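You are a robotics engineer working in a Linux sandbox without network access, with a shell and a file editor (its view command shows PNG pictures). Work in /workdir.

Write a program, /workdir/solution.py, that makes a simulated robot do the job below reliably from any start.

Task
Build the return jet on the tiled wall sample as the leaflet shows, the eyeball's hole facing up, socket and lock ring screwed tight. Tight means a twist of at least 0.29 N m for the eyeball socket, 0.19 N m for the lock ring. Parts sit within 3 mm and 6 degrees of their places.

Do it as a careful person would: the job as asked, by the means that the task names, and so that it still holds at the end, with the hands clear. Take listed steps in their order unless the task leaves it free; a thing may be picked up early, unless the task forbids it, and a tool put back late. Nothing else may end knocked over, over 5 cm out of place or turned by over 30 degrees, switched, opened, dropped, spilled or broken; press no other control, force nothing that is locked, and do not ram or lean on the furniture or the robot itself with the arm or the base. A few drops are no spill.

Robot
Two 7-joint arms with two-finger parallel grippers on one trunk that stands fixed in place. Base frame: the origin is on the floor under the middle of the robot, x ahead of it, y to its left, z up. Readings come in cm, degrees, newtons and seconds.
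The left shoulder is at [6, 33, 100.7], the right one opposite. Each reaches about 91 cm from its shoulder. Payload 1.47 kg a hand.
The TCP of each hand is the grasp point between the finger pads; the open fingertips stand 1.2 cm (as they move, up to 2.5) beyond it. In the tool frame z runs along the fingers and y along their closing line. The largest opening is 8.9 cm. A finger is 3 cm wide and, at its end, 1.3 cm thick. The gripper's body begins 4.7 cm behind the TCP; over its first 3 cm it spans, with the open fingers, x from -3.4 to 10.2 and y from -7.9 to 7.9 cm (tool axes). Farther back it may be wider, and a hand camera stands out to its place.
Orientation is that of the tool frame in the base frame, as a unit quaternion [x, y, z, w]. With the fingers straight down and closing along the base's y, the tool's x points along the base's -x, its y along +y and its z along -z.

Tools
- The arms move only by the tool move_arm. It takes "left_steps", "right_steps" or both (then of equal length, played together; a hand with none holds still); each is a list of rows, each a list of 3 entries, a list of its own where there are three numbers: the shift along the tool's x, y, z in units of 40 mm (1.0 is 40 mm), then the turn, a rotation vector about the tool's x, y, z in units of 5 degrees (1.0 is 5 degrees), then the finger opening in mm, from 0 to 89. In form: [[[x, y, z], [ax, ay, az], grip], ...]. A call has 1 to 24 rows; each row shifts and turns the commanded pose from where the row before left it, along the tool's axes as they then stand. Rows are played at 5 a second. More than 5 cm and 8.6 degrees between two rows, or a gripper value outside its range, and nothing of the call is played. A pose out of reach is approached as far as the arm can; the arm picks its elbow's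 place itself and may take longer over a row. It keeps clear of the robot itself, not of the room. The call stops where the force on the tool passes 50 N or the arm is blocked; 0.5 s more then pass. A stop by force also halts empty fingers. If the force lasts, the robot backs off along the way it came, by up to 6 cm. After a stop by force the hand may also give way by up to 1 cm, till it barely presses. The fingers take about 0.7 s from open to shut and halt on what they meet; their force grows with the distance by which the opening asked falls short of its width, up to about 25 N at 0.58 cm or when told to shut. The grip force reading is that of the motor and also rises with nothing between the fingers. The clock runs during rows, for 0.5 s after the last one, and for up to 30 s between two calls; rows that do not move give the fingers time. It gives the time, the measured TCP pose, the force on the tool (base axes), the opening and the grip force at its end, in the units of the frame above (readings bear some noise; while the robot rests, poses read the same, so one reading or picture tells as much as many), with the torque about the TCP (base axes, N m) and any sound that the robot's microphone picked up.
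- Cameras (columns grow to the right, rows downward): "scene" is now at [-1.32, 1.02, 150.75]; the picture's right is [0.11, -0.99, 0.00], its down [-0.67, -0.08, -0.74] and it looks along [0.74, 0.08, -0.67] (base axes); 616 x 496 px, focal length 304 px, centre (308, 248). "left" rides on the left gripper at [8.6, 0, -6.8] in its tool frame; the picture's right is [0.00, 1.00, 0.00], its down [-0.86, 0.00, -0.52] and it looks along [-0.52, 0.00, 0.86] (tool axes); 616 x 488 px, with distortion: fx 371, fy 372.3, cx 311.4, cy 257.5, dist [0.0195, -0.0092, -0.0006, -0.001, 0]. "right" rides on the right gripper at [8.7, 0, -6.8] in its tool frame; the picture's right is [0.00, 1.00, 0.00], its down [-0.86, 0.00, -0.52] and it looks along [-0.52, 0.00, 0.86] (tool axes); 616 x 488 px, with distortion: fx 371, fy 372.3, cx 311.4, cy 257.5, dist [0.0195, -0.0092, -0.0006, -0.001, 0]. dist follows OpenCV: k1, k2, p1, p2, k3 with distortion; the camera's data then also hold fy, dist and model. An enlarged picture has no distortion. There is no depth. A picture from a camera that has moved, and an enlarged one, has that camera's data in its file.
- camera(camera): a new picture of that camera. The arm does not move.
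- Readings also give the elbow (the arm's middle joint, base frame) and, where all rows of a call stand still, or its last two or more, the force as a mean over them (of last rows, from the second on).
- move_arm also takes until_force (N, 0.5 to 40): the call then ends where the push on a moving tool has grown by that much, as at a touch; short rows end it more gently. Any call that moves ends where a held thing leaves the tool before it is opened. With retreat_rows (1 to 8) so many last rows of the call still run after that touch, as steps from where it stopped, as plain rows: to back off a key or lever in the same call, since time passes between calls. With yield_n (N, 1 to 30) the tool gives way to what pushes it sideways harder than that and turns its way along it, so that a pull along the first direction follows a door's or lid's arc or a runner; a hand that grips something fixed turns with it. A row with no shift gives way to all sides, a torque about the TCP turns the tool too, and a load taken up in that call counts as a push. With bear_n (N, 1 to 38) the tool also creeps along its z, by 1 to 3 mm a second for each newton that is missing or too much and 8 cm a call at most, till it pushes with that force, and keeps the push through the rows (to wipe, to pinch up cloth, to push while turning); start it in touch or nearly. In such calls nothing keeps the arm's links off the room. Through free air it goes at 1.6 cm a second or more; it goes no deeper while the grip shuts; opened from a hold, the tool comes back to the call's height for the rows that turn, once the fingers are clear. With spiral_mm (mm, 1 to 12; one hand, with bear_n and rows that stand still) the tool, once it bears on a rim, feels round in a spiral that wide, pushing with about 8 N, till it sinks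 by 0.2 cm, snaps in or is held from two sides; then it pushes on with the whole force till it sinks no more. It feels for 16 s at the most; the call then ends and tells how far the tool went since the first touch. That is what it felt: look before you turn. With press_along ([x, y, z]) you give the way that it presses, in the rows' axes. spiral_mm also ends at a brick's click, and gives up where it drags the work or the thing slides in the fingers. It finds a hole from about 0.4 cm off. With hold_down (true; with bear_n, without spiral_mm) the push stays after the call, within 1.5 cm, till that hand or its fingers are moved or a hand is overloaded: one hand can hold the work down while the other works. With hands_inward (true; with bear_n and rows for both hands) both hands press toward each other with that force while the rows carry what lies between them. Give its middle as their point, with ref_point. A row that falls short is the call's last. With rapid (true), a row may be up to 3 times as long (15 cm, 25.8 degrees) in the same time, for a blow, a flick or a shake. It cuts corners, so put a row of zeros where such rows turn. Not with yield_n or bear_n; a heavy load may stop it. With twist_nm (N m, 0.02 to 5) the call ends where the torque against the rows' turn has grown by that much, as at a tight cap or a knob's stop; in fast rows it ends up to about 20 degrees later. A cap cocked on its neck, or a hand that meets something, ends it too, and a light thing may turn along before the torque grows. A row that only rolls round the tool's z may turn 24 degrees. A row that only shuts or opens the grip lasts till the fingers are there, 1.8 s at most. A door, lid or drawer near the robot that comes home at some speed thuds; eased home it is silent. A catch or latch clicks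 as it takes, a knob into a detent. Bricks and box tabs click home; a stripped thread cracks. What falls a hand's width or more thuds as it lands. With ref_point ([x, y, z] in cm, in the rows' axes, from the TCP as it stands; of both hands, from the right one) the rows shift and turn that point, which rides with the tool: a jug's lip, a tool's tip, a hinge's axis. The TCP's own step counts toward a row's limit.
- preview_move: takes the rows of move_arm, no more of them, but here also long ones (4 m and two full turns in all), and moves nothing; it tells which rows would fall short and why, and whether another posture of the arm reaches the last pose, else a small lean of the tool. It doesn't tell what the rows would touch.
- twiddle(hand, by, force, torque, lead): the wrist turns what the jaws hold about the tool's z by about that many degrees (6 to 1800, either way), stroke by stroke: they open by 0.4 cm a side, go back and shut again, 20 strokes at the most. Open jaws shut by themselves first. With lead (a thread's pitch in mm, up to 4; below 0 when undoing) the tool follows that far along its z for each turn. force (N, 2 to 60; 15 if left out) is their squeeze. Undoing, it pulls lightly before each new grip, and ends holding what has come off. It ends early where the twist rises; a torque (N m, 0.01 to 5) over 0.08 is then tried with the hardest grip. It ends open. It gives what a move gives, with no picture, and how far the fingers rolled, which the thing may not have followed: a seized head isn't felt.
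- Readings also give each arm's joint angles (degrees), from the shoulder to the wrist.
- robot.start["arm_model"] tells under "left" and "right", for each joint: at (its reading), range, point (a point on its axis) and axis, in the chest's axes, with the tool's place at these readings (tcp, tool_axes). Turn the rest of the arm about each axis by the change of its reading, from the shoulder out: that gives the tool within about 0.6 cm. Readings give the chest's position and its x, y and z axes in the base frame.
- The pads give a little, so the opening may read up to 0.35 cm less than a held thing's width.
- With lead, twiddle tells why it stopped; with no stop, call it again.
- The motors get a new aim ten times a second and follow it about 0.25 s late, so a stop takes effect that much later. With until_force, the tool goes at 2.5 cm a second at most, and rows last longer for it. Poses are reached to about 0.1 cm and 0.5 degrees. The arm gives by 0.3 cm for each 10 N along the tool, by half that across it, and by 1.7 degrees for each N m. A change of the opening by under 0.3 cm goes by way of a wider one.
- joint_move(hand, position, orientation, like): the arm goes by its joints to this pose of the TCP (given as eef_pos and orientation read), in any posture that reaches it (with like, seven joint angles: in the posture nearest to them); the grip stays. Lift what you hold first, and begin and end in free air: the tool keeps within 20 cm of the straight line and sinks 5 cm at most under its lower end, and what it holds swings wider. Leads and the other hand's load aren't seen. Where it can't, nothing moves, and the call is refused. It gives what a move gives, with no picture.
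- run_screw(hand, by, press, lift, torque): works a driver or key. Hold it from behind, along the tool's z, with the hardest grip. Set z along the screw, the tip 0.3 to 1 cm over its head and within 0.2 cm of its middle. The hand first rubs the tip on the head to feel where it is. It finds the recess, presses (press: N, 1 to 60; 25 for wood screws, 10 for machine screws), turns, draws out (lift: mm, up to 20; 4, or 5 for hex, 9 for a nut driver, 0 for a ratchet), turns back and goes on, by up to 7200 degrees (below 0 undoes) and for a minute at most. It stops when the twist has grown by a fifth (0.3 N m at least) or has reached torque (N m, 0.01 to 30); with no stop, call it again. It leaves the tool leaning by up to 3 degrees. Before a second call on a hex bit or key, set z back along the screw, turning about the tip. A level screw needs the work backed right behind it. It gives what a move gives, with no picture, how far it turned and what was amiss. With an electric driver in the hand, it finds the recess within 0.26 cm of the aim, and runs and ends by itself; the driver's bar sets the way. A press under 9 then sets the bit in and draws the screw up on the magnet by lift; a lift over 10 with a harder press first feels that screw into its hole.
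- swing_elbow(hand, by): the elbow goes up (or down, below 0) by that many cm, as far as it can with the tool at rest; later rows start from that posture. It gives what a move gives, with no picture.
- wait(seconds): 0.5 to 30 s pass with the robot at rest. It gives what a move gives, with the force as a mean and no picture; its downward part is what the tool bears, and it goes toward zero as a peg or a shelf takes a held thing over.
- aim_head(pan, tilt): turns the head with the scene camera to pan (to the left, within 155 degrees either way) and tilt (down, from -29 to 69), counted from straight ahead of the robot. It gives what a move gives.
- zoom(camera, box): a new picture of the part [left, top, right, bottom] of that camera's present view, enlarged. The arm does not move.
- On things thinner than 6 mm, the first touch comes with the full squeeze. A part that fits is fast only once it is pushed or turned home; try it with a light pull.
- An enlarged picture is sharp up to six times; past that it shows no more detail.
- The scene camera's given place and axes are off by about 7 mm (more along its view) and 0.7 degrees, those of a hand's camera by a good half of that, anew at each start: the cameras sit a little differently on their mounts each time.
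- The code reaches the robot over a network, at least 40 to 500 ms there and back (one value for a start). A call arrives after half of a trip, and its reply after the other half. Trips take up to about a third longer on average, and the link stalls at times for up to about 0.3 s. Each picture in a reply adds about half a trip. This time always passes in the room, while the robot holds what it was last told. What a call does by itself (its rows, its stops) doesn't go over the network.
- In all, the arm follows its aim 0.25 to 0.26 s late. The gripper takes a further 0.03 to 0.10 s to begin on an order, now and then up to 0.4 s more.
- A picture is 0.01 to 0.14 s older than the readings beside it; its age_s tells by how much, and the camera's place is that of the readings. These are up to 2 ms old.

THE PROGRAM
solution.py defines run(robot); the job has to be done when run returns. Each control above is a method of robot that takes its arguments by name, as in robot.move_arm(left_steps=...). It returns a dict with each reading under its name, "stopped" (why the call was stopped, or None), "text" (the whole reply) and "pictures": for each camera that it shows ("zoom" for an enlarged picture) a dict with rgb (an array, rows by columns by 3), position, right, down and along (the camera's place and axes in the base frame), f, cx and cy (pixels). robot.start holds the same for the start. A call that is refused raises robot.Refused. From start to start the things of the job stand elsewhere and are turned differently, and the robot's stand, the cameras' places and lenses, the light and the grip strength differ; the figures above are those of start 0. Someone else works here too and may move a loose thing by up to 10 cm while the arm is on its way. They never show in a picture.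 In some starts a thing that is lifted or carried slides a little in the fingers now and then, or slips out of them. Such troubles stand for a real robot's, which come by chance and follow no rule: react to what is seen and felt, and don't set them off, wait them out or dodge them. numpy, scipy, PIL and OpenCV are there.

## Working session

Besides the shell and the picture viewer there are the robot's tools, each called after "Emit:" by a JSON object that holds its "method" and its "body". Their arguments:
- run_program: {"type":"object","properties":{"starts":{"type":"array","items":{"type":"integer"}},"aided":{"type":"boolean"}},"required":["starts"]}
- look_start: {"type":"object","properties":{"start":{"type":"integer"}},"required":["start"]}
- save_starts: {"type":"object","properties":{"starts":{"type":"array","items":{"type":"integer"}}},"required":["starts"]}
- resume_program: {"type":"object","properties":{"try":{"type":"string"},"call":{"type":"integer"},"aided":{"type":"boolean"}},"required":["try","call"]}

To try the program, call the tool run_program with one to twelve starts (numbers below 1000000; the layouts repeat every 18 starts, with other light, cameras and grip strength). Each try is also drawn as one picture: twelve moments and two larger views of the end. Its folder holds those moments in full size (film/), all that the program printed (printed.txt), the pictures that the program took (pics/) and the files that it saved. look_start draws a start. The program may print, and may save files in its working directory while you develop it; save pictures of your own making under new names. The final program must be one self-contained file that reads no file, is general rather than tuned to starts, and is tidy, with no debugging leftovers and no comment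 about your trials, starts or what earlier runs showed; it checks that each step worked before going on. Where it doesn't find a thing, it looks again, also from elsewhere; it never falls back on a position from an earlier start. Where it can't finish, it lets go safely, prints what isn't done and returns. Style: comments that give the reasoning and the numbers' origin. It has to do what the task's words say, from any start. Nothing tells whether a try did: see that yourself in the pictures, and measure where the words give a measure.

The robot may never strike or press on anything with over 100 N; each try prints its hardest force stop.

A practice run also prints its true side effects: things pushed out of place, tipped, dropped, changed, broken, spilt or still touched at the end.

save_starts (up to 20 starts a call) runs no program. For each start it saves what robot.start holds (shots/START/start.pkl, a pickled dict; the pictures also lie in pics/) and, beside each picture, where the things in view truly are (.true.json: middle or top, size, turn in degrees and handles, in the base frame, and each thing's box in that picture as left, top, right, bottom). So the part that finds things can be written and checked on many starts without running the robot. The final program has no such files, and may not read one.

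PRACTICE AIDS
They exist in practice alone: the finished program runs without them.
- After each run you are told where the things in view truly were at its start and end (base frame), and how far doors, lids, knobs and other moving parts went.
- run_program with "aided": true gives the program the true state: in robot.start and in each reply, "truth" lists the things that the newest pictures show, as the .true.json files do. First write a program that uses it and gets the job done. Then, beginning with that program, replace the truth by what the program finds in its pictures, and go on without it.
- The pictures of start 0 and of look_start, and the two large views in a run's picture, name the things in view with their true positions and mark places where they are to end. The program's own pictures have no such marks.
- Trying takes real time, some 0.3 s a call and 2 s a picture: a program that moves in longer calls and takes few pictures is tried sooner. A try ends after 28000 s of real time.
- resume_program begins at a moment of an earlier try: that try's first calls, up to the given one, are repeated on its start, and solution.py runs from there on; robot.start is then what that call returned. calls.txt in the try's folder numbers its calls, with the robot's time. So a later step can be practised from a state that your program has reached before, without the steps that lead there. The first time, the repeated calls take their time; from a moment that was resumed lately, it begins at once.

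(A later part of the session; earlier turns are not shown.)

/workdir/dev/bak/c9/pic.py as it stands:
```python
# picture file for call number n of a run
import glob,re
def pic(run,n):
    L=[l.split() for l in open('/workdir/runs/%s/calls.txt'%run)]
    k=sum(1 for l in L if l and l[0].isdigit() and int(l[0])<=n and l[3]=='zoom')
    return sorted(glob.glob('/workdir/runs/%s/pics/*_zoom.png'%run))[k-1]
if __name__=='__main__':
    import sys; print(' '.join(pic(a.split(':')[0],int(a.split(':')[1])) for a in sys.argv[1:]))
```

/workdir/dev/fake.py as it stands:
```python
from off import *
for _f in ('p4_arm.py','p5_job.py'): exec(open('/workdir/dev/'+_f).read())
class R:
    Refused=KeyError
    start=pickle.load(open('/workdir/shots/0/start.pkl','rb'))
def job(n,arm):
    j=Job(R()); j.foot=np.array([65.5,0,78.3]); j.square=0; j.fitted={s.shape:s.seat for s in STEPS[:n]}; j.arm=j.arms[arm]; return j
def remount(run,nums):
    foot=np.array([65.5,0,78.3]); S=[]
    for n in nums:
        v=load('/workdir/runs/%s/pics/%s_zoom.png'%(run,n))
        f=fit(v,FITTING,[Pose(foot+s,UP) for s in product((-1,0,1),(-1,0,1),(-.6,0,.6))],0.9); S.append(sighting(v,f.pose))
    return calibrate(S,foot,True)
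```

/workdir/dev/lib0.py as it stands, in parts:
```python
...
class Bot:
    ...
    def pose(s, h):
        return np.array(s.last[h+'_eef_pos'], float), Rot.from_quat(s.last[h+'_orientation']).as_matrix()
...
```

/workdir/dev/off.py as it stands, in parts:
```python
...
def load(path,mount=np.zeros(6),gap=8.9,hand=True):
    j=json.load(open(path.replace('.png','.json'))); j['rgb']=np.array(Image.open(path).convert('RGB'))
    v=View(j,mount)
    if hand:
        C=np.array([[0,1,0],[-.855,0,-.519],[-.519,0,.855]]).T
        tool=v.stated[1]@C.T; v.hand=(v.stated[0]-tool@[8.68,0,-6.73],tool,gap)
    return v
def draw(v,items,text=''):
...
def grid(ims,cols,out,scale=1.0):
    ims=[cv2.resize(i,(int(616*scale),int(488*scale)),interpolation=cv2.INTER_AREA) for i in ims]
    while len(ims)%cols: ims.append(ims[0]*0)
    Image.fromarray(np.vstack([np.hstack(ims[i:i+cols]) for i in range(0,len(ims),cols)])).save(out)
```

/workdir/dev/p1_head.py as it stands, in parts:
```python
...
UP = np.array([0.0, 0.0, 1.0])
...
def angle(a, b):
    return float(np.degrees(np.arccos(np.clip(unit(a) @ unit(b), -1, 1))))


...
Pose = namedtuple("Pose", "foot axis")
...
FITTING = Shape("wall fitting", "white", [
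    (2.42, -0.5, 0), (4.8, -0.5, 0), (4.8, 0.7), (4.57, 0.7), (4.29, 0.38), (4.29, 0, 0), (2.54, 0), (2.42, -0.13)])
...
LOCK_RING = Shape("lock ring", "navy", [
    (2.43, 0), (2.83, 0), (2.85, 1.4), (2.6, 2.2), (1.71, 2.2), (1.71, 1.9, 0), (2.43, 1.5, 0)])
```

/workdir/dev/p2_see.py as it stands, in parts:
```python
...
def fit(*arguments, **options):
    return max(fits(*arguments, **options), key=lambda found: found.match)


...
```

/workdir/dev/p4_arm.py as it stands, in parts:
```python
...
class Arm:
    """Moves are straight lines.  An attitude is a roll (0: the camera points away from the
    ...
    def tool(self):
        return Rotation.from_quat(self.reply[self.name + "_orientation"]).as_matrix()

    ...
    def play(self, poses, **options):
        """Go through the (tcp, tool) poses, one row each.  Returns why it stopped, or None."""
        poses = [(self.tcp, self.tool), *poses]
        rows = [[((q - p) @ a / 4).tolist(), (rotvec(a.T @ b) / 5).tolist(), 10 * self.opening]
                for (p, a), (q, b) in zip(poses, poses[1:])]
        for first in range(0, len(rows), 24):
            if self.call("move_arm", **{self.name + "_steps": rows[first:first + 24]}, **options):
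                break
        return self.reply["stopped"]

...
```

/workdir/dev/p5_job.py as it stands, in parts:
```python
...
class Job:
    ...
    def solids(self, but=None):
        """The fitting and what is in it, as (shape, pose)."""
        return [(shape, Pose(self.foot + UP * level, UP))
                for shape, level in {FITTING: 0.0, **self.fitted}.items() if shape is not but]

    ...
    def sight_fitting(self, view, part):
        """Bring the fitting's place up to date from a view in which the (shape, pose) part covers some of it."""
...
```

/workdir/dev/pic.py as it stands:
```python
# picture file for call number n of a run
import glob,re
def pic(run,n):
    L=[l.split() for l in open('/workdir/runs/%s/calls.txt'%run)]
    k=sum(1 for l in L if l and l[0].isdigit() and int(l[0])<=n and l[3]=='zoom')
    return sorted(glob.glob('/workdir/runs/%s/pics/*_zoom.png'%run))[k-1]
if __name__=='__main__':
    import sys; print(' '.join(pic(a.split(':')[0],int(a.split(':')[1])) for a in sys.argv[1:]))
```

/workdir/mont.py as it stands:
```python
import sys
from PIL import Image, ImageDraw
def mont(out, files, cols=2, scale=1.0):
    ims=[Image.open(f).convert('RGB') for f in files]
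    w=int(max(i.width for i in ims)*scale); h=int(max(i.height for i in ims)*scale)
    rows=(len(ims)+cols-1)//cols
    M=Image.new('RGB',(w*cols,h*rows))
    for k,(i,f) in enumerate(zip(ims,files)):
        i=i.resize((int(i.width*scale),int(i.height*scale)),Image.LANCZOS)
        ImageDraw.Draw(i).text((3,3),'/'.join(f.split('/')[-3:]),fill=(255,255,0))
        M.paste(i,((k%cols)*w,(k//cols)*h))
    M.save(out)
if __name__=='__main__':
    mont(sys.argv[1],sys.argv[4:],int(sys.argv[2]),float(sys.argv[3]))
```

Emit:
{"method": "run_program", "body": {"starts": [103,108,109,110,111,112,113,114,115,116,117,118]}}

```text
start 103: the program ran to its end; ended at 565 s after 255 calls; force stops 0; side effects: none; picture: runs/061_start103/film.png
truly, at the start (base frame, cm): rubber gasket middle [63.4, 20.0, 75.9], turned -94.0 degrees; face ring middle [75.8, 26.5, 74.5], turned -102.0 degrees; jet eyeball middle [70.1, -25.7, 75.4], turned -100.0 degrees; eyeball socket middle [54.0, -18.4, 76.2], turned -108.0 degrees; lock ring middle [80.2, -20.6, 75.1], turned -88.0 degrees; gasket rest middle [63.4, 20.0, 74.8], turned -94.0 degrees; tiled wall sample middle [65.5, 0.0, 76.5], turned -90.0 degrees
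truly, at the end (base frame, cm): rubber gasket middle [65.5, -0.1, 78.5], turned -110.0 degrees; face ring middle [65.5, 0.0, 79.2], turned -125.0 degrees; jet eyeball middle [65.5, 0.0, 81.9], turned -75.0 degrees; eyeball socket middle [65.5, 0.0, 79.6], turned 62.0 degrees; lock ring middle [65.5, 0.0, 82.0], turned -87.0 degrees; gasket rest middle [63.4, 20.0, 74.8], turned -94.0 degrees
The rubber gasket is in place.
The face ring is in place.
Looking again: the eyeball socket is not where it was.
The eyeball socket is in place and holds 0.45 N m.
The jet eyeball is in place.
The lock ring is in place and holds 0.34 N m.
The eyeball's hole faces up, 2.3 degrees off.

start 108: the program ran to its end; ended at 550 s after 250 calls; force stops 0; side effects: none; picture: runs/061_start108/film.png
truly, at the start (base frame, cm): rubber gasket middle [61.4, 23.7, 75.9], turned -72.0 degrees; face ring middle [82.7, 23.5, 74.5], turned -96.0 degrees; jet eyeball middle [66.1, -15.9, 75.4], turned -114.0 degrees; eyeball socket middle [62.7, -24.5, 76.2], turned -103.0 degrees; lock ring middle [74.3, -15.3, 75.1], turned -94.0 degrees; gasket rest middle [61.4, 23.7, 74.8], turned -72.0 degrees; tiled wall sample middle [65.5, 0.0, 76.5], turned -90.0 degrees
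truly, at the end (base frame, cm): rubber gasket middle [65.5, -0.1, 78.5], turned -91.0 degrees; face ring middle [65.5, -0.1, 79.2], turned -111.0 degrees; jet eyeball middle [65.5, 0.0, 82.0], turned -107.0 degrees; eyeball socket middle [65.5, 0.0, 79.6], turned 59.0 degrees; lock ring middle [65.5, 0.0, 82.0], turned 164.0 degrees; gasket rest middle [61.4, 23.7, 74.8], turned -72.0 degrees
The rubber gasket is in place.
Looking again: the face ring is not where it was.
The face ring is in place.
The eyeball socket is in place and holds 0.45 N m.
The jet eyeball is in place.
The lock ring is in place and holds 0.34 N m.
The eyeball's hole faces up, 0.3 degrees off.

start 109: the program ran to its end; ended at 735 s after 394 calls; force stops 0; side effects: none; picture: runs/061_start109/film.png
truly, at the start (base frame, cm): rubber gasket middle [62.1, 22.7, 75.9], turned -83.0 degrees; face ring middle [81.8, 17.8, 74.5], turned -95.0 degrees; jet eyeball middle [66.4, -16.9, 75.4], turned -62.0 degrees; eyeball socket middle [58.3, -20.9, 76.2], turned -89.0 degrees; lock ring middle [77.2, -24.7, 75.1], turned -90.0 degrees; scaled impeller middle [57.0, 82.0, 77.5], turned -90.0 degrees; tiled wall sample middle [65.5, 0.0, 76.5], turned -90.0 degrees; scrap tray middle [70.5, 78.0, 75.7], turned -90.0 degrees
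truly, at the end (base frame, cm): rubber gasket middle [65.4, -0.1, 78.5], turned -101.0 degrees; face ring middle [65.5, 0.1, 79.2], turned -113.0 degrees; jet eyeball middle [65.5, 0.0, 81.9], turned -43.0 degrees; eyeball socket middle [65.5, 0.0, 79.6], turned 84.0 degrees; lock ring middle [65.5, 0.0, 82.5], turned 86.0 degrees; gasket rest middle [62.1, 22.7, 74.8], turned -83.0 degrees
The rubber gasket is in place.
The face ring is in place.
Looking again: a move stopped in row 7 (right hand): the held thing left the tool.
The face ring is in place.
The eyeball socket is in place and holds 0.45 N m.
The jet eyeball is in place.
Looking again: the jet eyeball is not where it was.
Looking again: the jet eyeball is not where it was.
Giving up: the jet eyeball is out of reach.
Not done: the jet eyeball.
Not done: the lock ring.

start 110: the program ran to its end; ended at 603 s after 270 calls; force stops 0; side effects: none; picture: runs/061_start110/film.png
truly, at the start (base frame, cm): rubber gasket middle [58.7, 25.7, 75.9], turned -96.0 degrees; face ring middle [73.8, 25.9, 74.5], turned -121.0 degrees; jet eyeball middle [70.1, -22.0, 75.4], turned -99.0 degrees; eyeball socket middle [61.9, -23.1, 76.2], turned -113.0 degrees; lock ring middle [81.6, -22.0, 75.1], turned -84.0 degrees; gasket rest middle [58.7, 25.7, 74.8], turned -96.0 degrees; tiled wall sample middle [65.5, 0.0, 76.5], turned -90.0 degrees
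truly, at the end (base frame, cm): rubber gasket middle [65.5, -0.1, 78.5], turned -112.0 degrees; face ring middle [65.5, 0.0, 79.2], turned -131.0 degrees; jet eyeball middle [65.5, 0.0, 81.9], turned -72.0 degrees; eyeball socket middle [65.5, 0.0, 79.6], turned 40.0 degrees; lock ring middle [65.5, 0.0, 82.0], turned -82.0 degrees; gasket rest middle [58.7, 25.7, 74.8], turned -96.0 degrees
The rubber gasket is in place.
Looking again: the face ring is not where it was.
The face ring is in place.
The eyeball socket is in place and holds 0.45 N m.
The jet eyeball is in place.
The lock ring is in place and holds 0.34 N m.
The eyeball's hole faces up, 0.1 degrees off.

start 111: the program ran to its end; ended at 496 s after 218 calls; force stops 0; side effects: none; picture: runs/061_start111/film.png
truly, at the start (base frame, cm): rubber gasket middle [63.0, 27.0, 75.9], turned -94.0 degrees; face ring middle [80.1, 22.4, 74.5], turned -71.0 degrees; jet eyeball middle [69.1, -16.7, 75.4], turned -60.0 degrees; eyeball socket middle [56.5, -20.4, 76.2], turned -113.0 degrees; lock ring middle [68.4, -27.9, 75.1], turned -69.0 degrees; tiled wall sample middle [65.5, 0.0, 76.5], turned -90.0 degrees; gasket rest middle [63.0, 27.0, 74.8], turned -94.0 degrees
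truly, at the end (base frame, cm): rubber gasket middle [65.5, -0.1, 78.5], turned -117.0 degrees; face ring middle [65.4, 0.0, 79.2], turned -92.0 degrees; jet eyeball middle [65.5, 0.0, 81.9], turned -50.0 degrees; eyeball socket middle [65.5, 0.0, 79.6], turned 39.0 degrees; lock ring middle [65.5, 0.0, 82.0], turned -116.0 degrees; gasket rest middle [63.1, 27.1, 74.8], turned -94.0 degrees
The rubber gasket is in place.
The face ring is in place.
The eyeball socket is in place and holds 0.45 N m.
The jet eyeball is in place.
The lock ring is in place and holds 0.34 N m.
The eyeball's hole faces up, 2.1 degrees off.

start 112: the program ran to its end; ended at 626 s after 275 calls; force stops 0; side effects: none; picture: runs/061_start112/film.png
truly, at the start (base frame, cm): rubber gasket middle [62.6, 25.8, 75.9], turned -92.0 degrees; face ring middle [75.6, 23.6, 74.5], turned -96.0 degrees; jet eyeball middle [72.7, -18.3, 75.4], turned -77.0 degrees; eyeball socket middle [60.4, -18.3, 76.2], turned -127.0 degrees; lock ring middle [89.8, -14.6, 75.1], turned -92.0 degrees; gasket rest middle [62.6, 25.8, 74.8], turned -92.0 degrees
truly, at the end (base frame, cm): rubber gasket middle [65.5, 0.0, 78.5], turned -114.0 degrees; face ring middle [65.5, 0.0, 79.2], turned -116.0 degrees; jet eyeball middle [65.5, 0.0, 81.9], turned -70.0 degrees; eyeball socket middle [65.5, 0.0, 79.6], turned 20.0 degrees; lock ring middle [65.5, 0.0, 82.0], turned -106.0 degrees; gasket rest middle [62.6, 25.9, 74.8], turned -92.0 degrees
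The rubber gasket is in place.
The face ring is in place.
The eyeball socket is in place and holds 0.45 N m.
Looking again: the jet eyeball is not where it was.
The jet eyeball is in place.
The lock ring is in place and holds 0.34 N m.
The eyeball's hole faces up, 0.1 degrees off.

start 113: the program ran to its end; ended at 665 s after 283 calls; force stops 0; side effects: none; picture: runs/061_start113/film.png
truly, at the start (base frame, cm): rubber gasket middle [59.5, 25.6, 75.9], turned -87.0 degrees; face ring middle [77.1, 24.9, 74.5], turned -67.0 degrees; jet eyeball middle [67.1, -20.2, 75.4], turned -124.0 degrees; eyeball socket middle [57.8, -18.0, 76.2], turned -120.0 degrees; lock ring middle [79.0, -25.3, 75.1], turned -100.0 degrees; gasket rest middle [59.5, 25.6, 74.8], turned -87.0 degrees; tiled wall sample middle [65.5, 0.0, 76.5], turned -90.0 degrees
truly, at the end (base frame, cm): rubber gasket middle [65.5, 0.0, 78.5], turned -108.0 degrees; face ring middle [65.4, 0.0, 79.2], turned -91.0 degrees; jet eyeball middle [65.5, 0.0, 81.9], turned -116.0 degrees; eyeball socket middle [65.5, 0.0, 79.6], turned 19.0 degrees; lock ring middle [65.5, 0.0, 82.0], turned -106.0 degrees; gasket rest middle [59.6, 25.6, 74.8], turned -87.0 degrees
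The rubber gasket is in place.
Looking again: a move stopped in row 13 (left hand): the held thing left the tool.
The rubber gasket is in place.
The face ring is in place.
The eyeball socket is in place and holds 0.45 N m.
The jet eyeball is in place.
The lock ring is in place and holds 0.34 N m.
The eyeball's hole faces up, 0.2 degrees off.

start 114: the program ran to its end; ended at 533 s after 242 calls; force stops 0; side effects: none; picture: runs/061_start114/film.png
truly, at the start (base frame, cm): rubber gasket middle [58.1, 18.7, 75.9], turned -88.0 degrees; face ring middle [81.9, 19.8, 74.5], turned -106.0 degrees; jet eyeball middle [69.7, -15.0, 75.4], turned -103.0 degrees; eyeball socket middle [59.8, -18.7, 76.2], turned -81.0 degrees; lock ring middle [69.8, -28.0, 75.1], turned -56.0 degrees; gasket rest middle [58.1, 18.7, 74.8], turned -88.0 degrees; tiled wall sample middle [65.5, 0.0, 76.5], turned -90.0 degrees
truly, at the end (base frame, cm): rubber gasket middle [65.4, 0.0, 78.5], turned -101.0 degrees; face ring middle [65.6, 0.0, 79.2], turned -125.0 degrees; jet eyeball middle [65.5, 0.0, 81.9], turned -92.0 degrees; eyeball socket middle [65.5, 0.0, 79.6], turned 66.0 degrees; lock ring middle [65.5, 0.0, 82.0], turned -56.0 degrees; gasket rest middle [58.1, 18.7, 74.8], turned -88.0 degrees
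The rubber gasket is in place.
The face ring is in place.
The eyeball socket is in place and holds 0.45 N m.
The jet eyeball is in place.
The lock ring is in place and holds 0.34 N m.
The eyeball's hole faces up, 0.2 degrees off.

start 115: the program ran to its end; ended at 553 s after 225 calls; force stops 0; side effects: none; picture: runs/061_start115/film.png
truly, at the start (base frame, cm): rubber gasket middle [58.6, 20.0, 75.9], turned -114.0 degrees; face ring middle [71.1, 24.8, 74.5], turned -86.0 degrees; jet eyeball middle [73.0, -15.7, 75.4], turned -84.0 degrees; eyeball socket middle [57.8, -22.1, 76.2], turned -103.0 degrees; lock ring middle [74.2, -24.5, 75.1], turned -125.0 degrees; gasket rest middle [58.6, 20.0, 74.8], turned -114.0 degrees; tiled wall sample middle [65.5, 0.0, 76.5], turned -90.0 degrees
truly, at the end (base frame, cm): rubber gasket middle [65.5, 0.1, 78.5], turned -129.0 degrees; face ring middle [65.5, 0.0, 79.2], turned -107.0 degrees; jet eyeball middle [65.5, 0.0, 81.9], turned -67.0 degrees; eyeball socket middle [65.5, 0.0, 79.6], turned 50.0 degrees; lock ring middle [65.5, 0.0, 82.0], turned 18.0 degrees; gasket rest middle [58.6, 20.0, 74.8], turned -114.0 degrees
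The rubber gasket is in place.
The face ring is in place.
The eyeball socket is in place and holds 0.45 N m.
The jet eyeball is in place.
The lock ring is in place and holds 0.34 N m.
The eyeball's hole faces up, 0.6 degrees off.

start 116: the program ran to its end; ended at 571 s after 255 calls; force stops 0; side effects: none; picture: runs/061_start116/film.png
truly, at the start (base frame, cm): rubber gasket middle [56.4, 22.3, 75.9], turned -87.0 degrees; face ring middle [74.6, 25.2, 74.5], turned -96.0 degrees; jet eyeball middle [65.8, -17.7, 75.4], turned -109.0 degrees; eyeball socket middle [56.7, -17.8, 76.2], turned -90.0 degrees; lock ring middle [69.9, -28.2, 75.1], turned -114.0 degrees; gasket rest middle [56.4, 22.3, 74.8], turned -87.0 degrees
truly, at the end (base frame, cm): rubber gasket middle [65.6, 0.1, 78.5], turned -102.0 degrees; face ring middle [65.6, 0.2, 79.2], turned -120.0 degrees; jet eyeball middle [65.5, 0.1, 81.9], turned -92.0 degrees; eyeball socket middle [65.5, 0.1, 79.6], turned 49.0 degrees; lock ring middle [65.5, 0.1, 82.0], turned -54.0 degrees; gasket rest middle [56.4, 22.3, 74.8], turned -87.0 degrees
The rubber gasket is in place.
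The face ring is in place.
Looking again: the eyeball socket is not where it was.
The eyeball socket is in place and holds 0.45 N m.
The jet eyeball is in place.
The lock ring is in place and holds 0.34 N m.
The eyeball's hole faces up, 1.2 degrees off.

start 117: the program ran to its end; ended at 533 s after 240 calls; force stops 0; side effects: none; picture: runs/061_start117/film.png
truly, at the start (base frame, cm): rubber gasket middle [57.0, 19.3, 75.9], turned -102.0 degrees; face ring middle [73.6, 23.8, 74.5], turned -128.0 degrees; jet eyeball middle [70.9, -23.5, 75.4], turned -63.0 degrees; eyeball socket middle [62.0, -21.5, 76.2], turned -117.0 degrees; lock ring middle [80.5, -17.1, 75.1], turned -78.0 degrees; gasket rest middle [57.0, 19.3, 74.8], turned -102.0 degrees; tiled wall sample middle [65.5, 0.0, 76.5], turned -90.0 degrees
truly, at the end (base frame, cm): rubber gasket middle [65.5, -0.1, 78.5], turned -117.0 degrees; face ring middle [65.4, 0.0, 79.2], turned -150.0 degrees; jet eyeball middle [65.5, 0.0, 81.9], turned -48.0 degrees; eyeball socket middle [65.5, 0.0, 79.6], turned 37.0 degrees; lock ring middle [65.5, 0.0, 82.0], turned -82.0 degrees; gasket rest middle [57.0, 19.3, 74.8], turned -102.0 degrees
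The rubber gasket is in place.
The face ring is in place.
The eyeball socket is in place and holds 0.45 N m.
The jet eyeball is in place.
The lock ring is in place and holds 0.34 N m.
The eyeball's hole faces up, 0.9 degrees off.

start 118: the program ran to its end; ended at 524 s after 233 calls; force stops 0; side effects: none; picture: runs/061_start118/film.png
truly, at the start (base frame, cm): rubber gasket middle [63.6, 21.1, 75.9], turned -53.0 degrees; face ring middle [76.9, 20.2, 74.5], turned -95.0 degrees; jet eyeball middle [69.4, -24.2, 75.4], turned -102.0 degrees; eyeball socket middle [57.2, -20.9, 76.2], turned -122.0 degrees; lock ring middle [77.4, -22.7, 75.1], turned -76.0 degrees; tiled wall sample middle [65.5, 0.0, 76.5], turned -90.0 degrees; gasket rest middle [63.6, 21.1, 74.8], turned -53.0 degrees
truly, at the end (base frame, cm): rubber gasket middle [65.6, -0.1, 78.5], turned -70.0 degrees; face ring middle [65.6, 0.0, 79.2], turned -113.0 degrees; jet eyeball middle [65.5, 0.0, 81.9], turned -86.0 degrees; eyeball socket middle [65.5, 0.0, 79.6], turned 26.0 degrees; lock ring middle [65.5, 0.0, 82.0], turned -167.0 degrees; gasket rest middle [63.6, 21.1, 74.8], turned -53.0 degrees
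The rubber gasket is in place.
The face ring is in place.
The eyeball socket is in place and holds 0.45 N m.
The jet eyeball is in place.
Looking again: the lock ring is not where it was.
The lock ring is in place and holds 0.34 N m.
The eyeball's hole faces up, 0.6 degrees off.
```

```bash
cd /workdir; awk 'NR>=225' runs/061_start109/calls.txt | awk '{printf "%s:%s:%s ", $1,$2,$4} END{print ""}' | sed 's/move_arm/m/g'; ls runs/061_start109/pics/*.png | sed 's/.*\///' | tr '\n' ' '
```

```text
225:474.8:m 226:474.9:zoom 227:476.6:m 228:478.3:m 229:481.0:m 230:482.6:m 231:485.7:m 232:485.9:zoom 233:489.3:m 234:490.9:m 235:493.4:m 236:493.5:zoom 237:495.4:m 238:499.0:m 239:500.1:m 240:501.6:m 241:503.3:m 242:504.4:m 243:504.5:zoom 244:506.6:m 245:508.3:m 246:509.1:m 247:511.8:m 248:513.4:m 249:515.0:m 250:515.2:zoom 251:516.6:m 252:518.7:m 253:523.7:m 254:524.6:m 255:524.7:zoom 256:526.0:m 257:526.8:m 258:527.7:m 259:528.5:m 260:530.1:m 261:530.9:m 262:531.8:m 263:531.9:zoom 264:534.0:m 265:535.6:m 266:536.4:m 267:536.6:zoom 268:537.8:m 269:538.7:m 270:539.7:m 271:540.5:m 272:542.1:m 273:543.0:m 274:543.9:m 275:544.7:m 276:544.9:zoom 277:547.0:m 278:548.6:m 279:549.4:m 280:549.6:zoom 281:550.8:m 282:552.4:m 283:553.2:m 284:553.4:zoom 285:555.3:m 286:556.8:m 287:557.9:m 288:558.0:zoom 289:559.3:m 290:560.2:m 291:561.0:m 292:561.9:m 293:563.4:m 294:564.3:m 295:564.5:zoom 296:566.4:m 297:568.1:m 298:569.7:m 299:569.8:zoom 300:571.1:m 301:572.0:m 302:573.6:m 303:574.4:m 304:576.1:m 305:577.0:m 306:577.1:zoom 307:579.0:m 308:580.5:m 309:581.6:m 310:581.8:zoom 311:583.0:m 312:583.9:m 313:584.8:m 314:585.6:m 315:587.3:m 316:588.2:m 317:589.1:m 318:589.9:m 319:590.1:zoom 320:592.0:m 321:593.6:m 322:594.5:m 323:596.7:m 324:596.8:zoom 325:598.4:m 326:600.8:m 327:602.2:m 328:604.3:m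 329:605.4:m 330:607.1:m 331:609.2:m 332:610.0:m 333:610.2:zoom 334:615.4:m 335:620.0:m 336:620.9:m 337:621.0:zoom 338:622.8:m 339:623.7:m 340:623.9:zoom 341:624.3:zoom 342:628.6:zoom 343:632.9:zoom 344:637.4:zoom 345:643.0:m 346:643.9:m 347:644.1:zoom 348:644.5:zoom 349:649.1:m 350:650.0:m 351:650.1:zoom 352:650.6:zoom 353:654.3:zoom 354:662.0:m 355:662.8:m 356:665.6:m 357:666.5:m 358:666.6:zoom 359:667.0:zoom 360:669.8:zoom 361:675.4:m 362:676.3:m 363:679.4:m 364:680.6:m 365:681.5:m 366:681.6:zoom 367:684.9:m 368:686.1:m 369:688.2:m 370:689.0:m 371:689.2:zoom 372:692.3:m 373:693.2:m 374:695.8:m 375:696.6:m 376:696.8:zoom 377:697.2:zoom 378:700.0:zoom 379:702.5:zoom 380:705.0:zoom 381:708.8:m 382:709.6:m 383:709.9:zoom 384:710.3:zoom 385:712.6:zoom 386:718.0:m 387:719.8:m 388:722.3:m 389:722.5:zoom 390:726.7:m 391:728.7:m 392:730.4:m 393:734.6:m 394:735.4:m 
000_left.png 000_right.png 000_scene.png 007_scene.png 009_zoom.png 012_zoom.png 016_zoom.png 020_zoom.png 024_zoom.png 030_zoom.png 031_zoom.png 032_zoom.png 034_zoom.png 035_zoom.png 041_zoom.png 044_zoom.png 048_zoom.png 052_zoom.png 056_zoom.png 062_zoom.png 063_zoom.png 064_zoom.png 068_zoom.png 077_zoom.png 084_zoom.png 088_zoom.png 093_zoom.png 106_zoom.png 115_zoom.png 119_zoom.png 125_zoom.png 132_zoom.png 139_zoom.png 147_zoom.png 156_zoom.png 159_zoom.png 160_zoom.png 161_zoom.png 165_zoom.png 172_zoom.png 175_zoom.png 185_zoom.png 190_zoom.png 196_zoom.png 201_zoom.png 209_zoom.png 218_zoom.png 234_zoom.png 237_zoom.png 243_zoom.png 249_zoom.png 258_zoom.png 262_zoom.png 267_zoom.png 273_zoom.png 277_zoom.png 285_zoom.png 292_zoom.png 297_zoom.png 306_zoom.png 310_zoom.png 319_zoom.png 323_zoom.png 327_zoom.png 332_zoom.png 339_zoom.png 343_zoom.png 350_zoom.png 354_zoom.png 364_zoom.png 369_zoom.png 378_zoom.png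 383_zoom.png 386_zoom.png 387_zoom.png 388_zoom.png 389_zoom.png 390_zoom.png 393_zoom.png 394_zoom.png 397_zoom.png 398_zoom.png 399_zoom.png 405_zoom.png 406_zoom.png 407_zoom.png 413_zoom.png 419_zoom.png 424_zoom.png 425_zoom.png 426_zoom.png 427_zoom.png 428_zoom.png 431_zoom.png 432_zoom.png 433_zoom.png 437_zoom.png 
```

View /workdir/runs/061_start109/film.png

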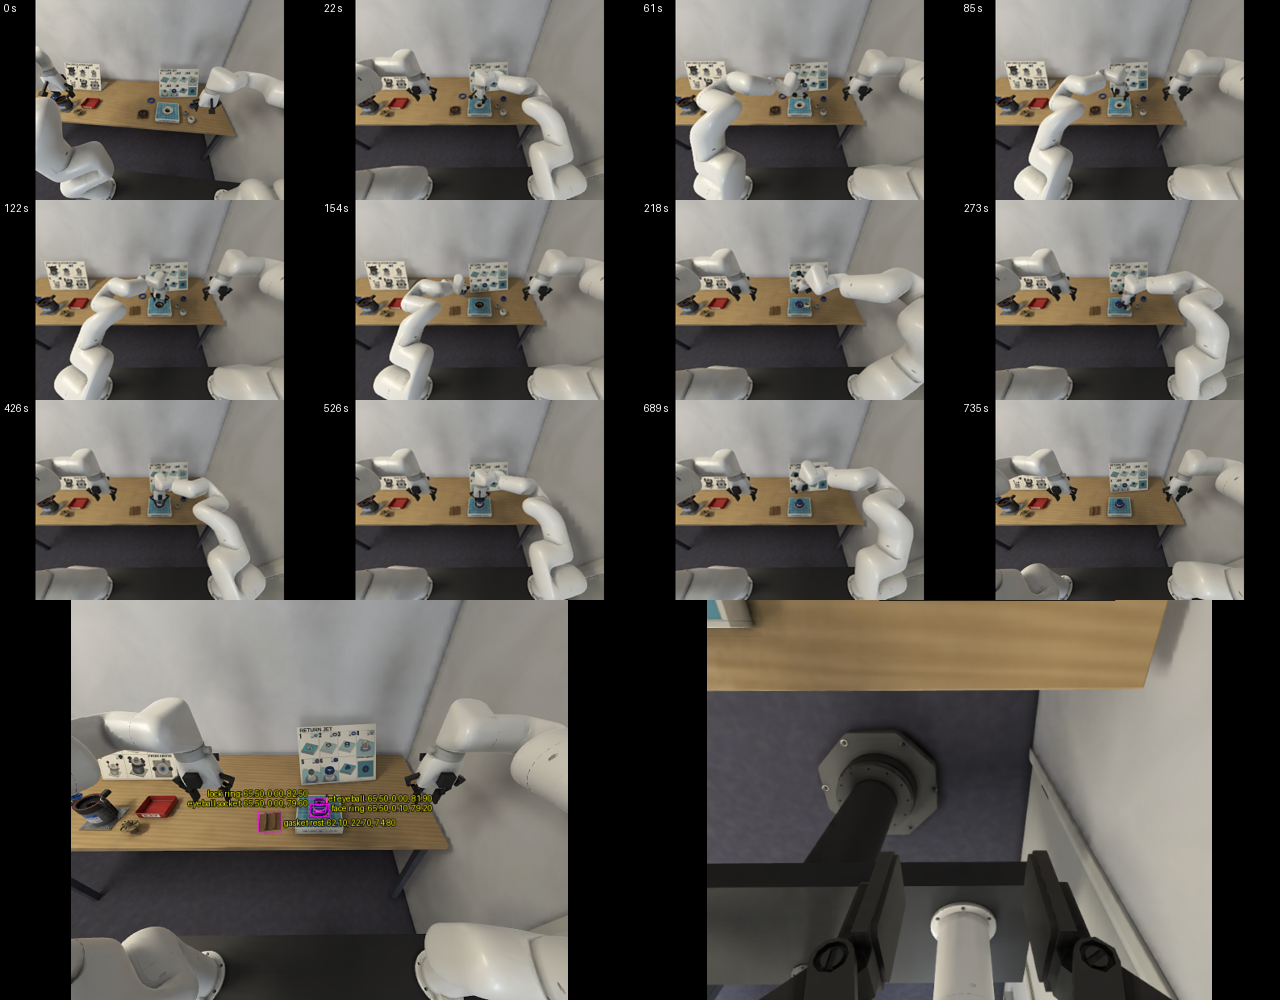

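```bash
cd /workdir; python3 mont.py /tmp/m1.png 5 0.55 $(python3 dev/pic.py $(for n in 243 250 255 263 267 276 280 284 288 295 299 306 310 319 324 333 337 340 366 371; do echo 061_start109:$n; done))
```

```text
(no output)
```

View /tmp/m1.png

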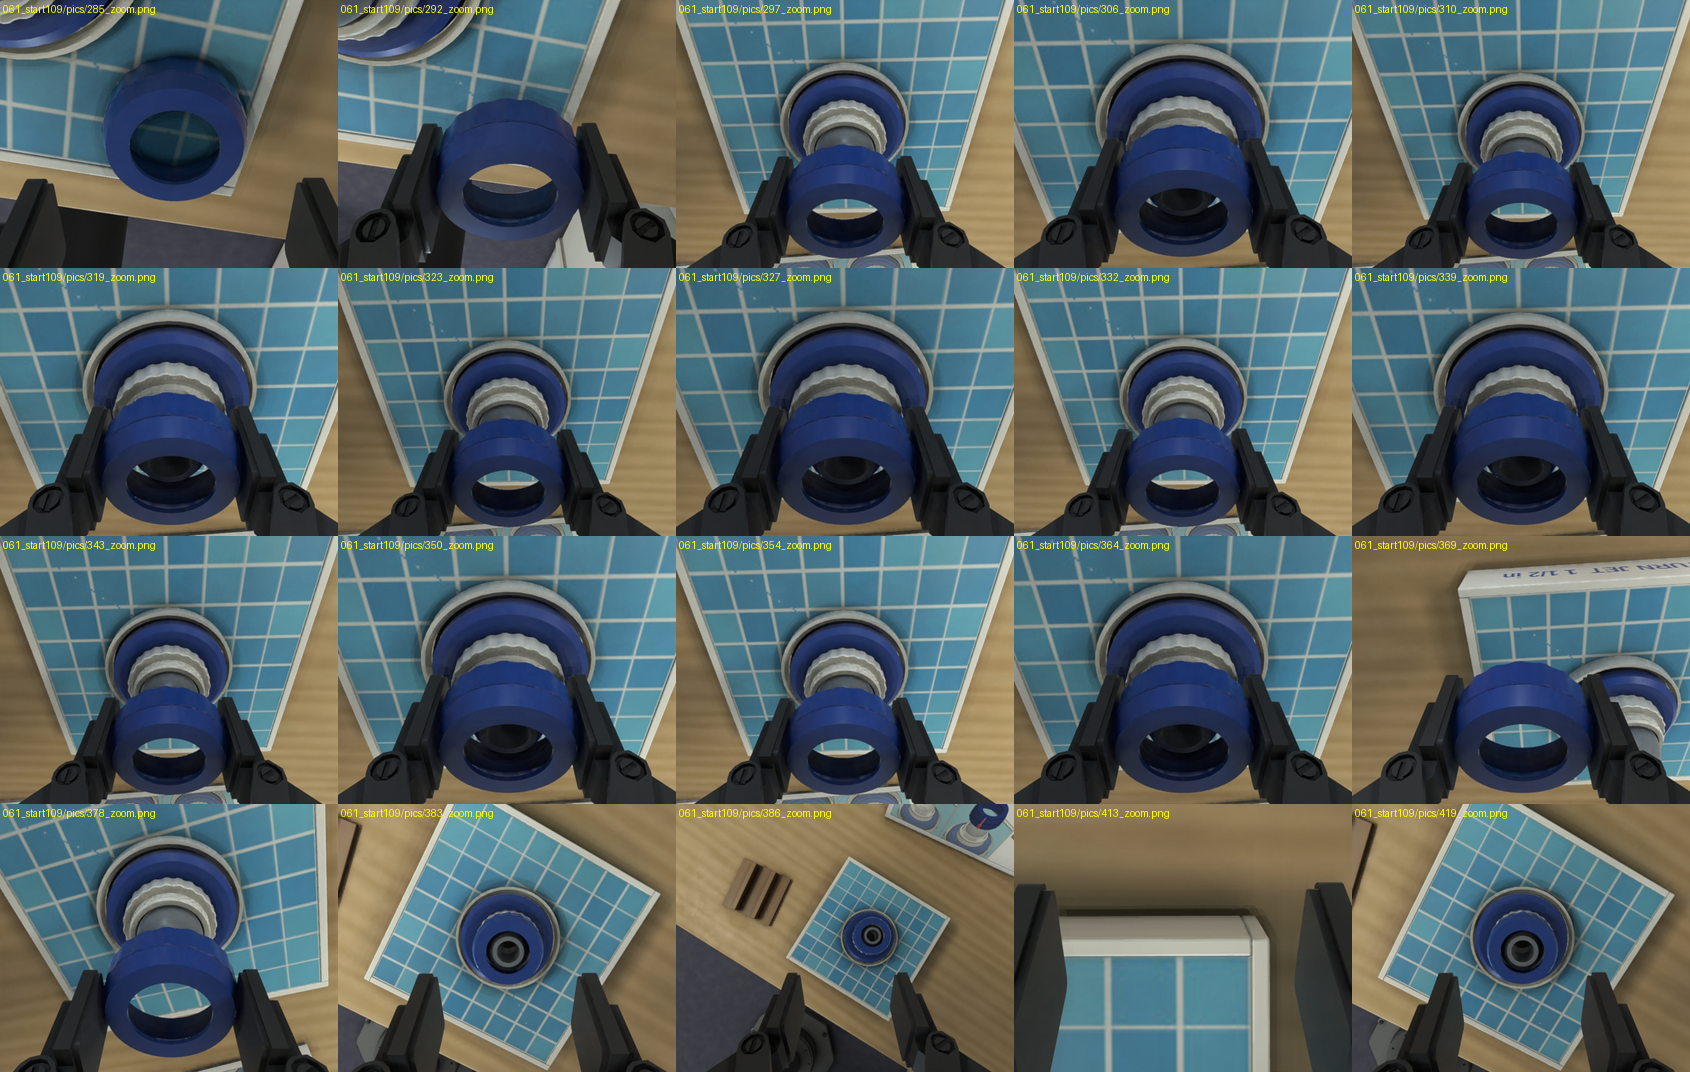

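```bash
cd /workdir/dev; cat > t109.py <<'E'
from fake import *
from pic import pic
run='061_start109'
m,foot,e=remount(run,['012','016','020','024']); print(m,foot,e)
j=job(4,0); j.foot=foot; ims=[]
held=None
for n in (250,255,263,267,276,280,284,288,295,299,306,310,319):
    v=load(pic(run,n),m,gap=5.55); tcp,tool,_=v.hand
    if held is None: held=Pose(np.array([0,0,2.1+.3]),-UP)
    last=Pose(tcp+tool@held.foot,tool@held.axis)
    f=fit(v,LOCK_RING,[last],1.0,j.solids())
    held=Pose((f.pose.foot-tcp)@tool,f.pose.axis@tool)
    s=''
    if n>250:
        j.sight_fitting(v,(LOCK_RING,f.pose)) if n in (255,267,280,288,299,310) else None
        g=fit(v,FITTING,[Pose(j.foot,UP)],0.6,[*j.solids(but=FITTING),(LOCK_RING,f.pose)],upright=True)
        s='fitting %s %.2f now %s'%(j.foot,g.match,g.pose.foot)
    print(n,'match %.2f'%f.match,'held',held.foot,held.axis,'foot',f.pose.foot-[65.5,0,78.3],'tilt %.1f'%angle(f.pose.axis,UP),'tcp',tcp,s)
    ims.append(draw(v,[(LOCK_RING,f.pose,j.solids())],str(n)))
grid(ims[:6],3,'/tmp/m2.png',0.9)
E
python3 t109.py
```

```text
[ 0.138 -0.104 -1.504 -0.26  -0.681  0.533] [65.488 -0.017 78.3  ] 0.018127656157382703
250 match 0.32 held [-0.148 -0.126  2.126] [-0.027  0.067 -0.998] foot [-7.163 -6.986  2.005] tilt 4.4 tcp [58.497 -7.085 82.432] 
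255 match 0.42 held [ 0.1   -0.196  1.211] [-0.058  0.063 -0.997] foot [ 0.107 -0.226  6.106] tilt 5.4 tcp [65.729 -0.037 85.616] fitting [65.459 -0.002 78.3  ] 0.84 now [65.459 -0.002 78.3  ]
263 match 0.47 held [ 0.112 -0.184  1.204] [-0.058  0.056 -0.998] foot [ 0.163 -0.175  3.333] tilt 5.1 tcp [65.792  0.005 82.836] fitting [65.459 -0.002 78.3  ] 0.46 now [65.691 -0.011 78.3  ]
267 match 0.45 held [ 0.193 -0.03   1.073] [-0.05   0.018 -1.   ] foot [ 0.202 -0.109  5.529] tilt 3.0 tcp [65.894 -0.085 84.903] fitting [65.466 -0.03  78.3  ] 0.79 now [65.466 -0.029 78.3  ]
276 match 0.49 held [0.19  0.031 1.036] [-0.039  0.003 -1.001] foot [0.097 0.066 3.568] tilt 2.2 tcp [65.785  0.029 82.904] fitting [65.466 -0.03  78.3  ] 0.48 now [65.671  0.009 78.3  ]
280 match 0.45 held [0.165 0.024 1.101] [-0.049  0.004 -1.001] foot [ 0.147 -0.001  5.6  ] tilt 2.8 tcp [65.812 -0.03  85.001] fitting [65.462 -0.027 78.3  ] 0.86 now [65.462 -0.027 78.3  ]
284 match 0.47 held [ 0.2   -0.002  1.046] [-0.043  0.011 -1.001] foot [ 0.103 -0.026  3.403] tilt 2.6 tcp [65.803 -0.028 82.749] fitting [65.462 -0.027 78.3  ] 0.38 now [65.746  0.129 78.3  ]
288 match 0.65 held [0.259 0.027 0.883] [-0.024  0.005 -1.002] foot [ 0.087 -0.06   5.901] tilt 1.5 tcp [65.846 -0.086 85.084] fitting [65.47  -0.009 78.3  ] 0.85 now [65.47 -0.01 78.3 ]
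295 match 0.91 held [0.36  0.025 0.656] [ 0.006  0.007 -1.003] foot [-0.165 -0.022  3.83 ] tilt 0.2 tcp [65.7   -0.054 82.782] fitting [65.47  -0.009 78.3  ] 0.43 now [65.66  -0.028 78.3  ]
299 match 0.84 held [0.279 0.024 0.694] [ 0.016  0.007 -1.003] foot [ 0.028 -0.058  6.042] tilt 1.0 tcp [65.806 -0.09  85.036] fitting [65.458 -0.024 78.3  ] 0.84 now [65.458 -0.023 78.3  ]
306 match 0.91 held [0.351 0.024 0.66 ] [ 0.007  0.006 -1.004] foot [-0.101 -0.012  3.812] tilt 0.4 tcp [65.753 -0.039 82.771] fitting [65.458 -0.024 78.3  ] 0.38 now [65.699  0.122 78.3  ]
310 match 0.84 held [0.281 0.027 0.695] [ 0.015  0.006 -1.004] foot [-0.05  -0.093  5.919] tilt 1.1 tcp [65.728 -0.126 84.914] fitting [65.462 -0.007 78.3  ] 0.84 now [65.462 -0.007 78.3  ]
319 match 0.89 held [0.354 0.024 0.66 ] [ 0.006  0.006 -1.005] foot [-0.173  0.064  3.9  ] tilt 0.3 tcp [65.689  0.029 82.855] fitting [65.462 -0.007 78.3  ] 0.34 now [65.725  0.123 78.3  ]
```

View /tmp/m2.png

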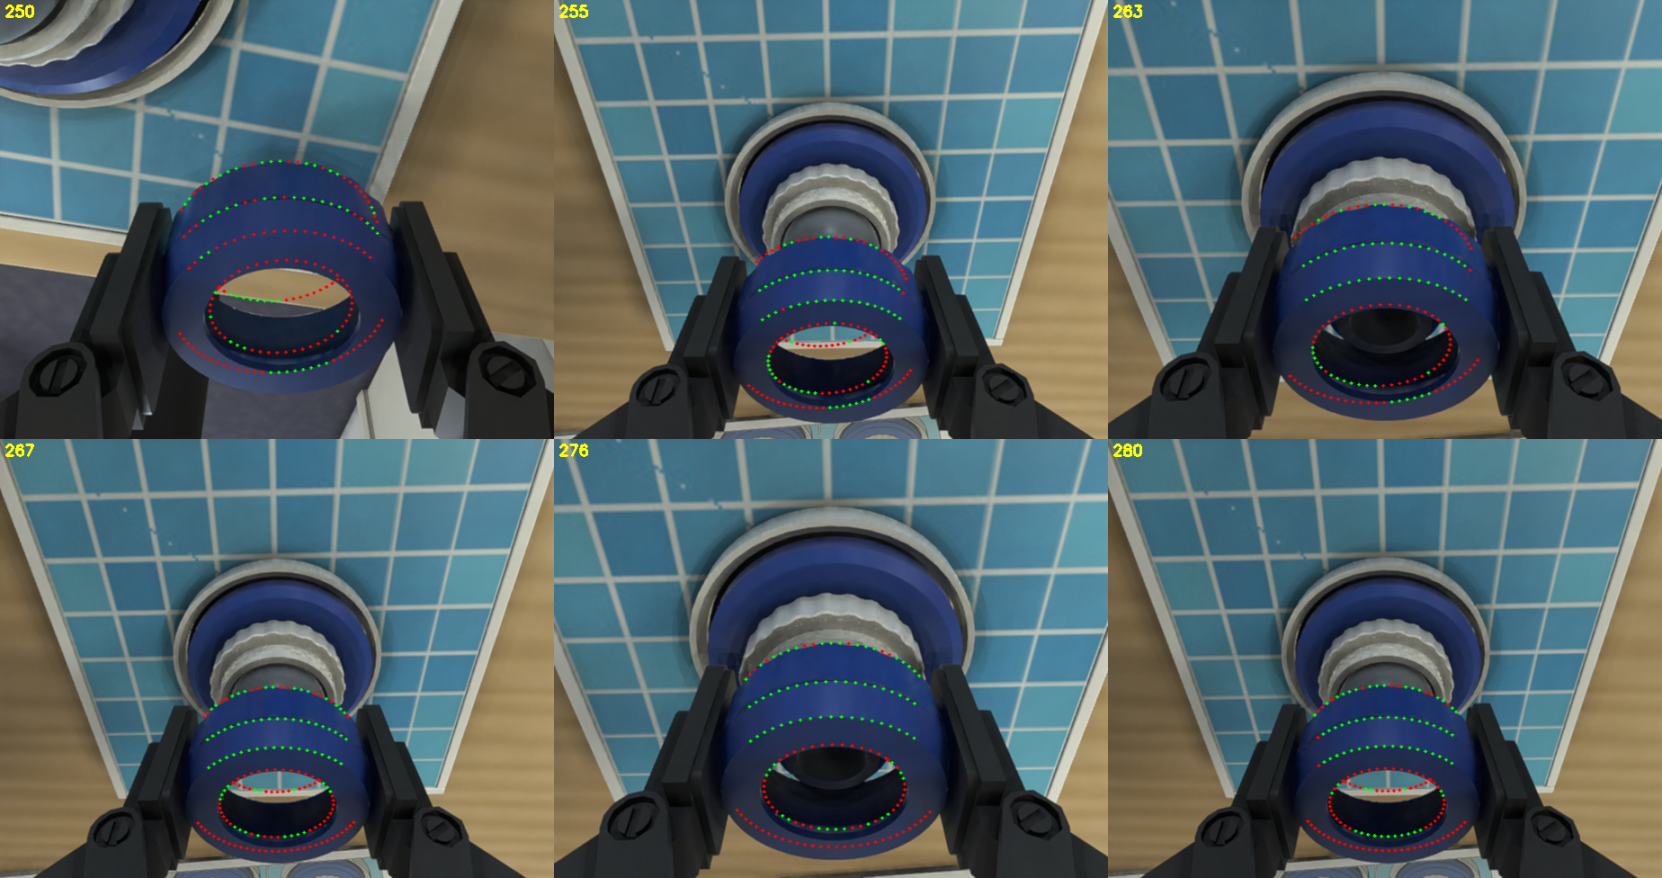

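```bash
cd /workdir/dev; sed -i 's/np.array(\[0,0,2.1+.3\])/np.array([0.3,0,0.66])/' t109.py; python3 t109.py; cat x4.py | head -30; ls x*.py; cat mk.sh
```

```text
[ 0.138 -0.104 -1.504 -0.26  -0.681  0.533] [65.488 -0.017 78.3  ] 0.018127656157382703
250 match 0.78 held [0.299 0.015 1.308] [ 0.017  0.007 -1.   ] foot [-6.701 -7.035  2.826] tilt 0.8 tcp [58.497 -7.085 82.432] 
255 match 0.84 held [0.293 0.024 0.692] [ 0.014  0.006 -1.   ] foot [-0.075 -0.006  6.629] tilt 0.2 tcp [65.729 -0.037 85.616] fitting [65.459 -0.001 78.3  ] 0.85 now [65.459 -0.001 78.3  ]
263 match 0.90 held [0.345 0.024 0.666] [ 0.007  0.006 -1.001] foot [-0.061  0.034  3.875] tilt 0.4 tcp [65.792  0.005 82.836] fitting [65.459 -0.001 78.3  ] 0.43 now [65.686 -0.014 78.3  ]
267 match 0.87 held [0.288 0.024 0.693] [ 0.015  0.005 -1.001] foot [ 0.107 -0.055  5.91 ] tilt 0.9 tcp [65.894 -0.085 84.903] fitting [65.466 -0.03  78.3  ] 0.77 now [65.466 -0.029 78.3  ]
276 match 0.90 held [0.351 0.026 0.66 ] [ 0.007  0.006 -1.002] foot [-0.065  0.062  3.944] tilt 0.5 tcp [65.785  0.029 82.904] fitting [65.466 -0.03  78.3  ] 0.46 now [65.672  0.011 78.3  ]
280 match 0.83 held [0.294 0.023 0.689] [ 0.014  0.007 -1.002] foot [ 0.019 -0.001  6.012] tilt 0.9 tcp [65.812 -0.03  85.001] fitting [65.462 -0.027 78.3  ] 0.86 now [65.462 -0.027 78.3  ]
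284 match 0.92 held [0.353 0.025 0.661] [ 0.007  0.006 -1.002] foot [-0.05   0.003  3.789] tilt 0.4 tcp [65.803 -0.028 82.749] fitting [65.462 -0.027 78.3  ] 0.39 now [65.741  0.122 78.3  ]
288 match 0.83 held [0.285 0.023 0.692] [ 0.015  0.007 -1.003] foot [ 0.061 -0.062  6.092] tilt 1.1 tcp [65.846 -0.086 85.084] fitting [65.47  -0.009 78.3  ] 0.85 now [65.47 -0.01 78.3 ]
295 match 0.91 held [0.358 0.025 0.657] [ 0.006  0.006 -1.003] foot [-0.163 -0.022  3.829] tilt 0.2 tcp [65.7   -0.054 82.782] fitting [65.47  -0.009 78.3  ] 0.42 now [65.66  -0.028 78.3  ]
299 match 0.84 held [0.282 0.024 0.692] [ 0.015  0.007 -1.003] foot [ 0.026 -0.058  6.044] tilt 0.9 tcp [65.806 -0.09  85.036] fitting [65.458 -0.024 78.3  ] 0.84 now [65.458 -0.023 78.3  ]
306 match 0.90 held [0.349 0.024 0.662] [ 0.007  0.005 -1.004] foot [-0.098 -0.012  3.811] tilt 0.4 tcp [65.753 -0.039 82.771] fitting [65.458 -0.024 78.3  ] 0.37 now [65.727  0.13  78.3  ]
310 match 0.85 held [0.28  0.027 0.695] [ 0.016  0.006 -1.004] foot [-0.049 -0.093  5.918] tilt 1.2 tcp [65.728 -0.126 84.914] fitting [65.462 -0.007 78.3  ] 0.84 now [65.462 -0.008 78.3  ]
319 match 0.87 held [0.354 0.024 0.66 ] [ 0.006  0.006 -1.005] foot [-0.173  0.064  3.9  ] tilt 0.3 tcp [65.689  0.029 82.855] fitting [65.462 -0.007 78.3  ] 0.35 now [65.725  0.123 78.3  ]
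# the ball is let in tilted and accepted so, to try the final check
_hold=Job.holding
def _h(self,step,level,roll):
    if step.shape is EYEBALL:
        tool=self.arm.pitched(self.foot,0,_T)
        return self.foot + UP * (level + step.shape.height / 2) - tool @ step.shape.middle(self.held), tool
    return _hold(self,step,level,roll)
Job.holding=_h
_ri=Job.roll_to_insert
Job.roll_to_insert=lambda s,st: 0 if st.shape is EYEBALL else _ri(s,st)
class _Skip(Exception): pass
_w=Job.wipe_upright
def _wi(self,step,pose):
    if LOCK_RING not in self.fitted: raise _Skip
    _w(self,step,pose)
Job.wipe_upright=_wi
_i2=Job.install
def _in(self,step):
    try: _i2(self,step)
    except _Skip: del self.places[EYEBALL]; self.fitted[EYEBALL]=step.seat; _log('#### SKIPPED')
Job.install=_in
_run4=run
def run(robot):
    global _T
    _T=20 if robot.start['left_eef_pos'][0]>44 else 11
    _run4(robot)
x1.py
x10.py
x11.py
x12.py
x13.py
x2.py
x3.py
x4.py
x5.py
x6.py
x7.py
x8.py
x9.py
#!/bin/bash
cd /workdir/dev; cat p1_head.py p2_see.py p3_find.py p4_arm.py p5_job.py "$@" > ../solution.py; python3 -m py_compile ../solution.py && wc -l ../solution.py
```

Emit:
{"method": "save_starts", "body": {"starts": [109]}}

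```text
shots/109: start.pkl, pics/000_scene.true.json, pics/000_right.true.json, pics/000_left.true.json
```

```bash
cd /workdir; cat > solution.py <<'E'
import numpy as np
def run(robot):
    s=robot.start
    print({k:v for k,v in s.items() if k in ('right_eef_pos','right_orientation','right_finger_gap','right_wrist_force','right_ft_torque','stopped')})
    r=robot.camera(camera='right'); print(r['pictures']['right']['position'])
    for t in r['truth']: print(t['name'],t['centre'],t['foot_top_z'],t['tilt'])
    robot.zoom(camera='right',box=[150,150,470,400])
E
cd dev; python3 - <<'E'
from fake import *
S=pickle.load(open('/workdir/shots/109/start.pkl','rb'))
class RR: start=S; Refused=KeyError
for n in ('left','right'): print(n,Arm(RR(),n).camera[0])
E
```

```text
left [ 8.62 -0.08 -6.73]
right [ 8.38 -0.01 -6.2 ]
```

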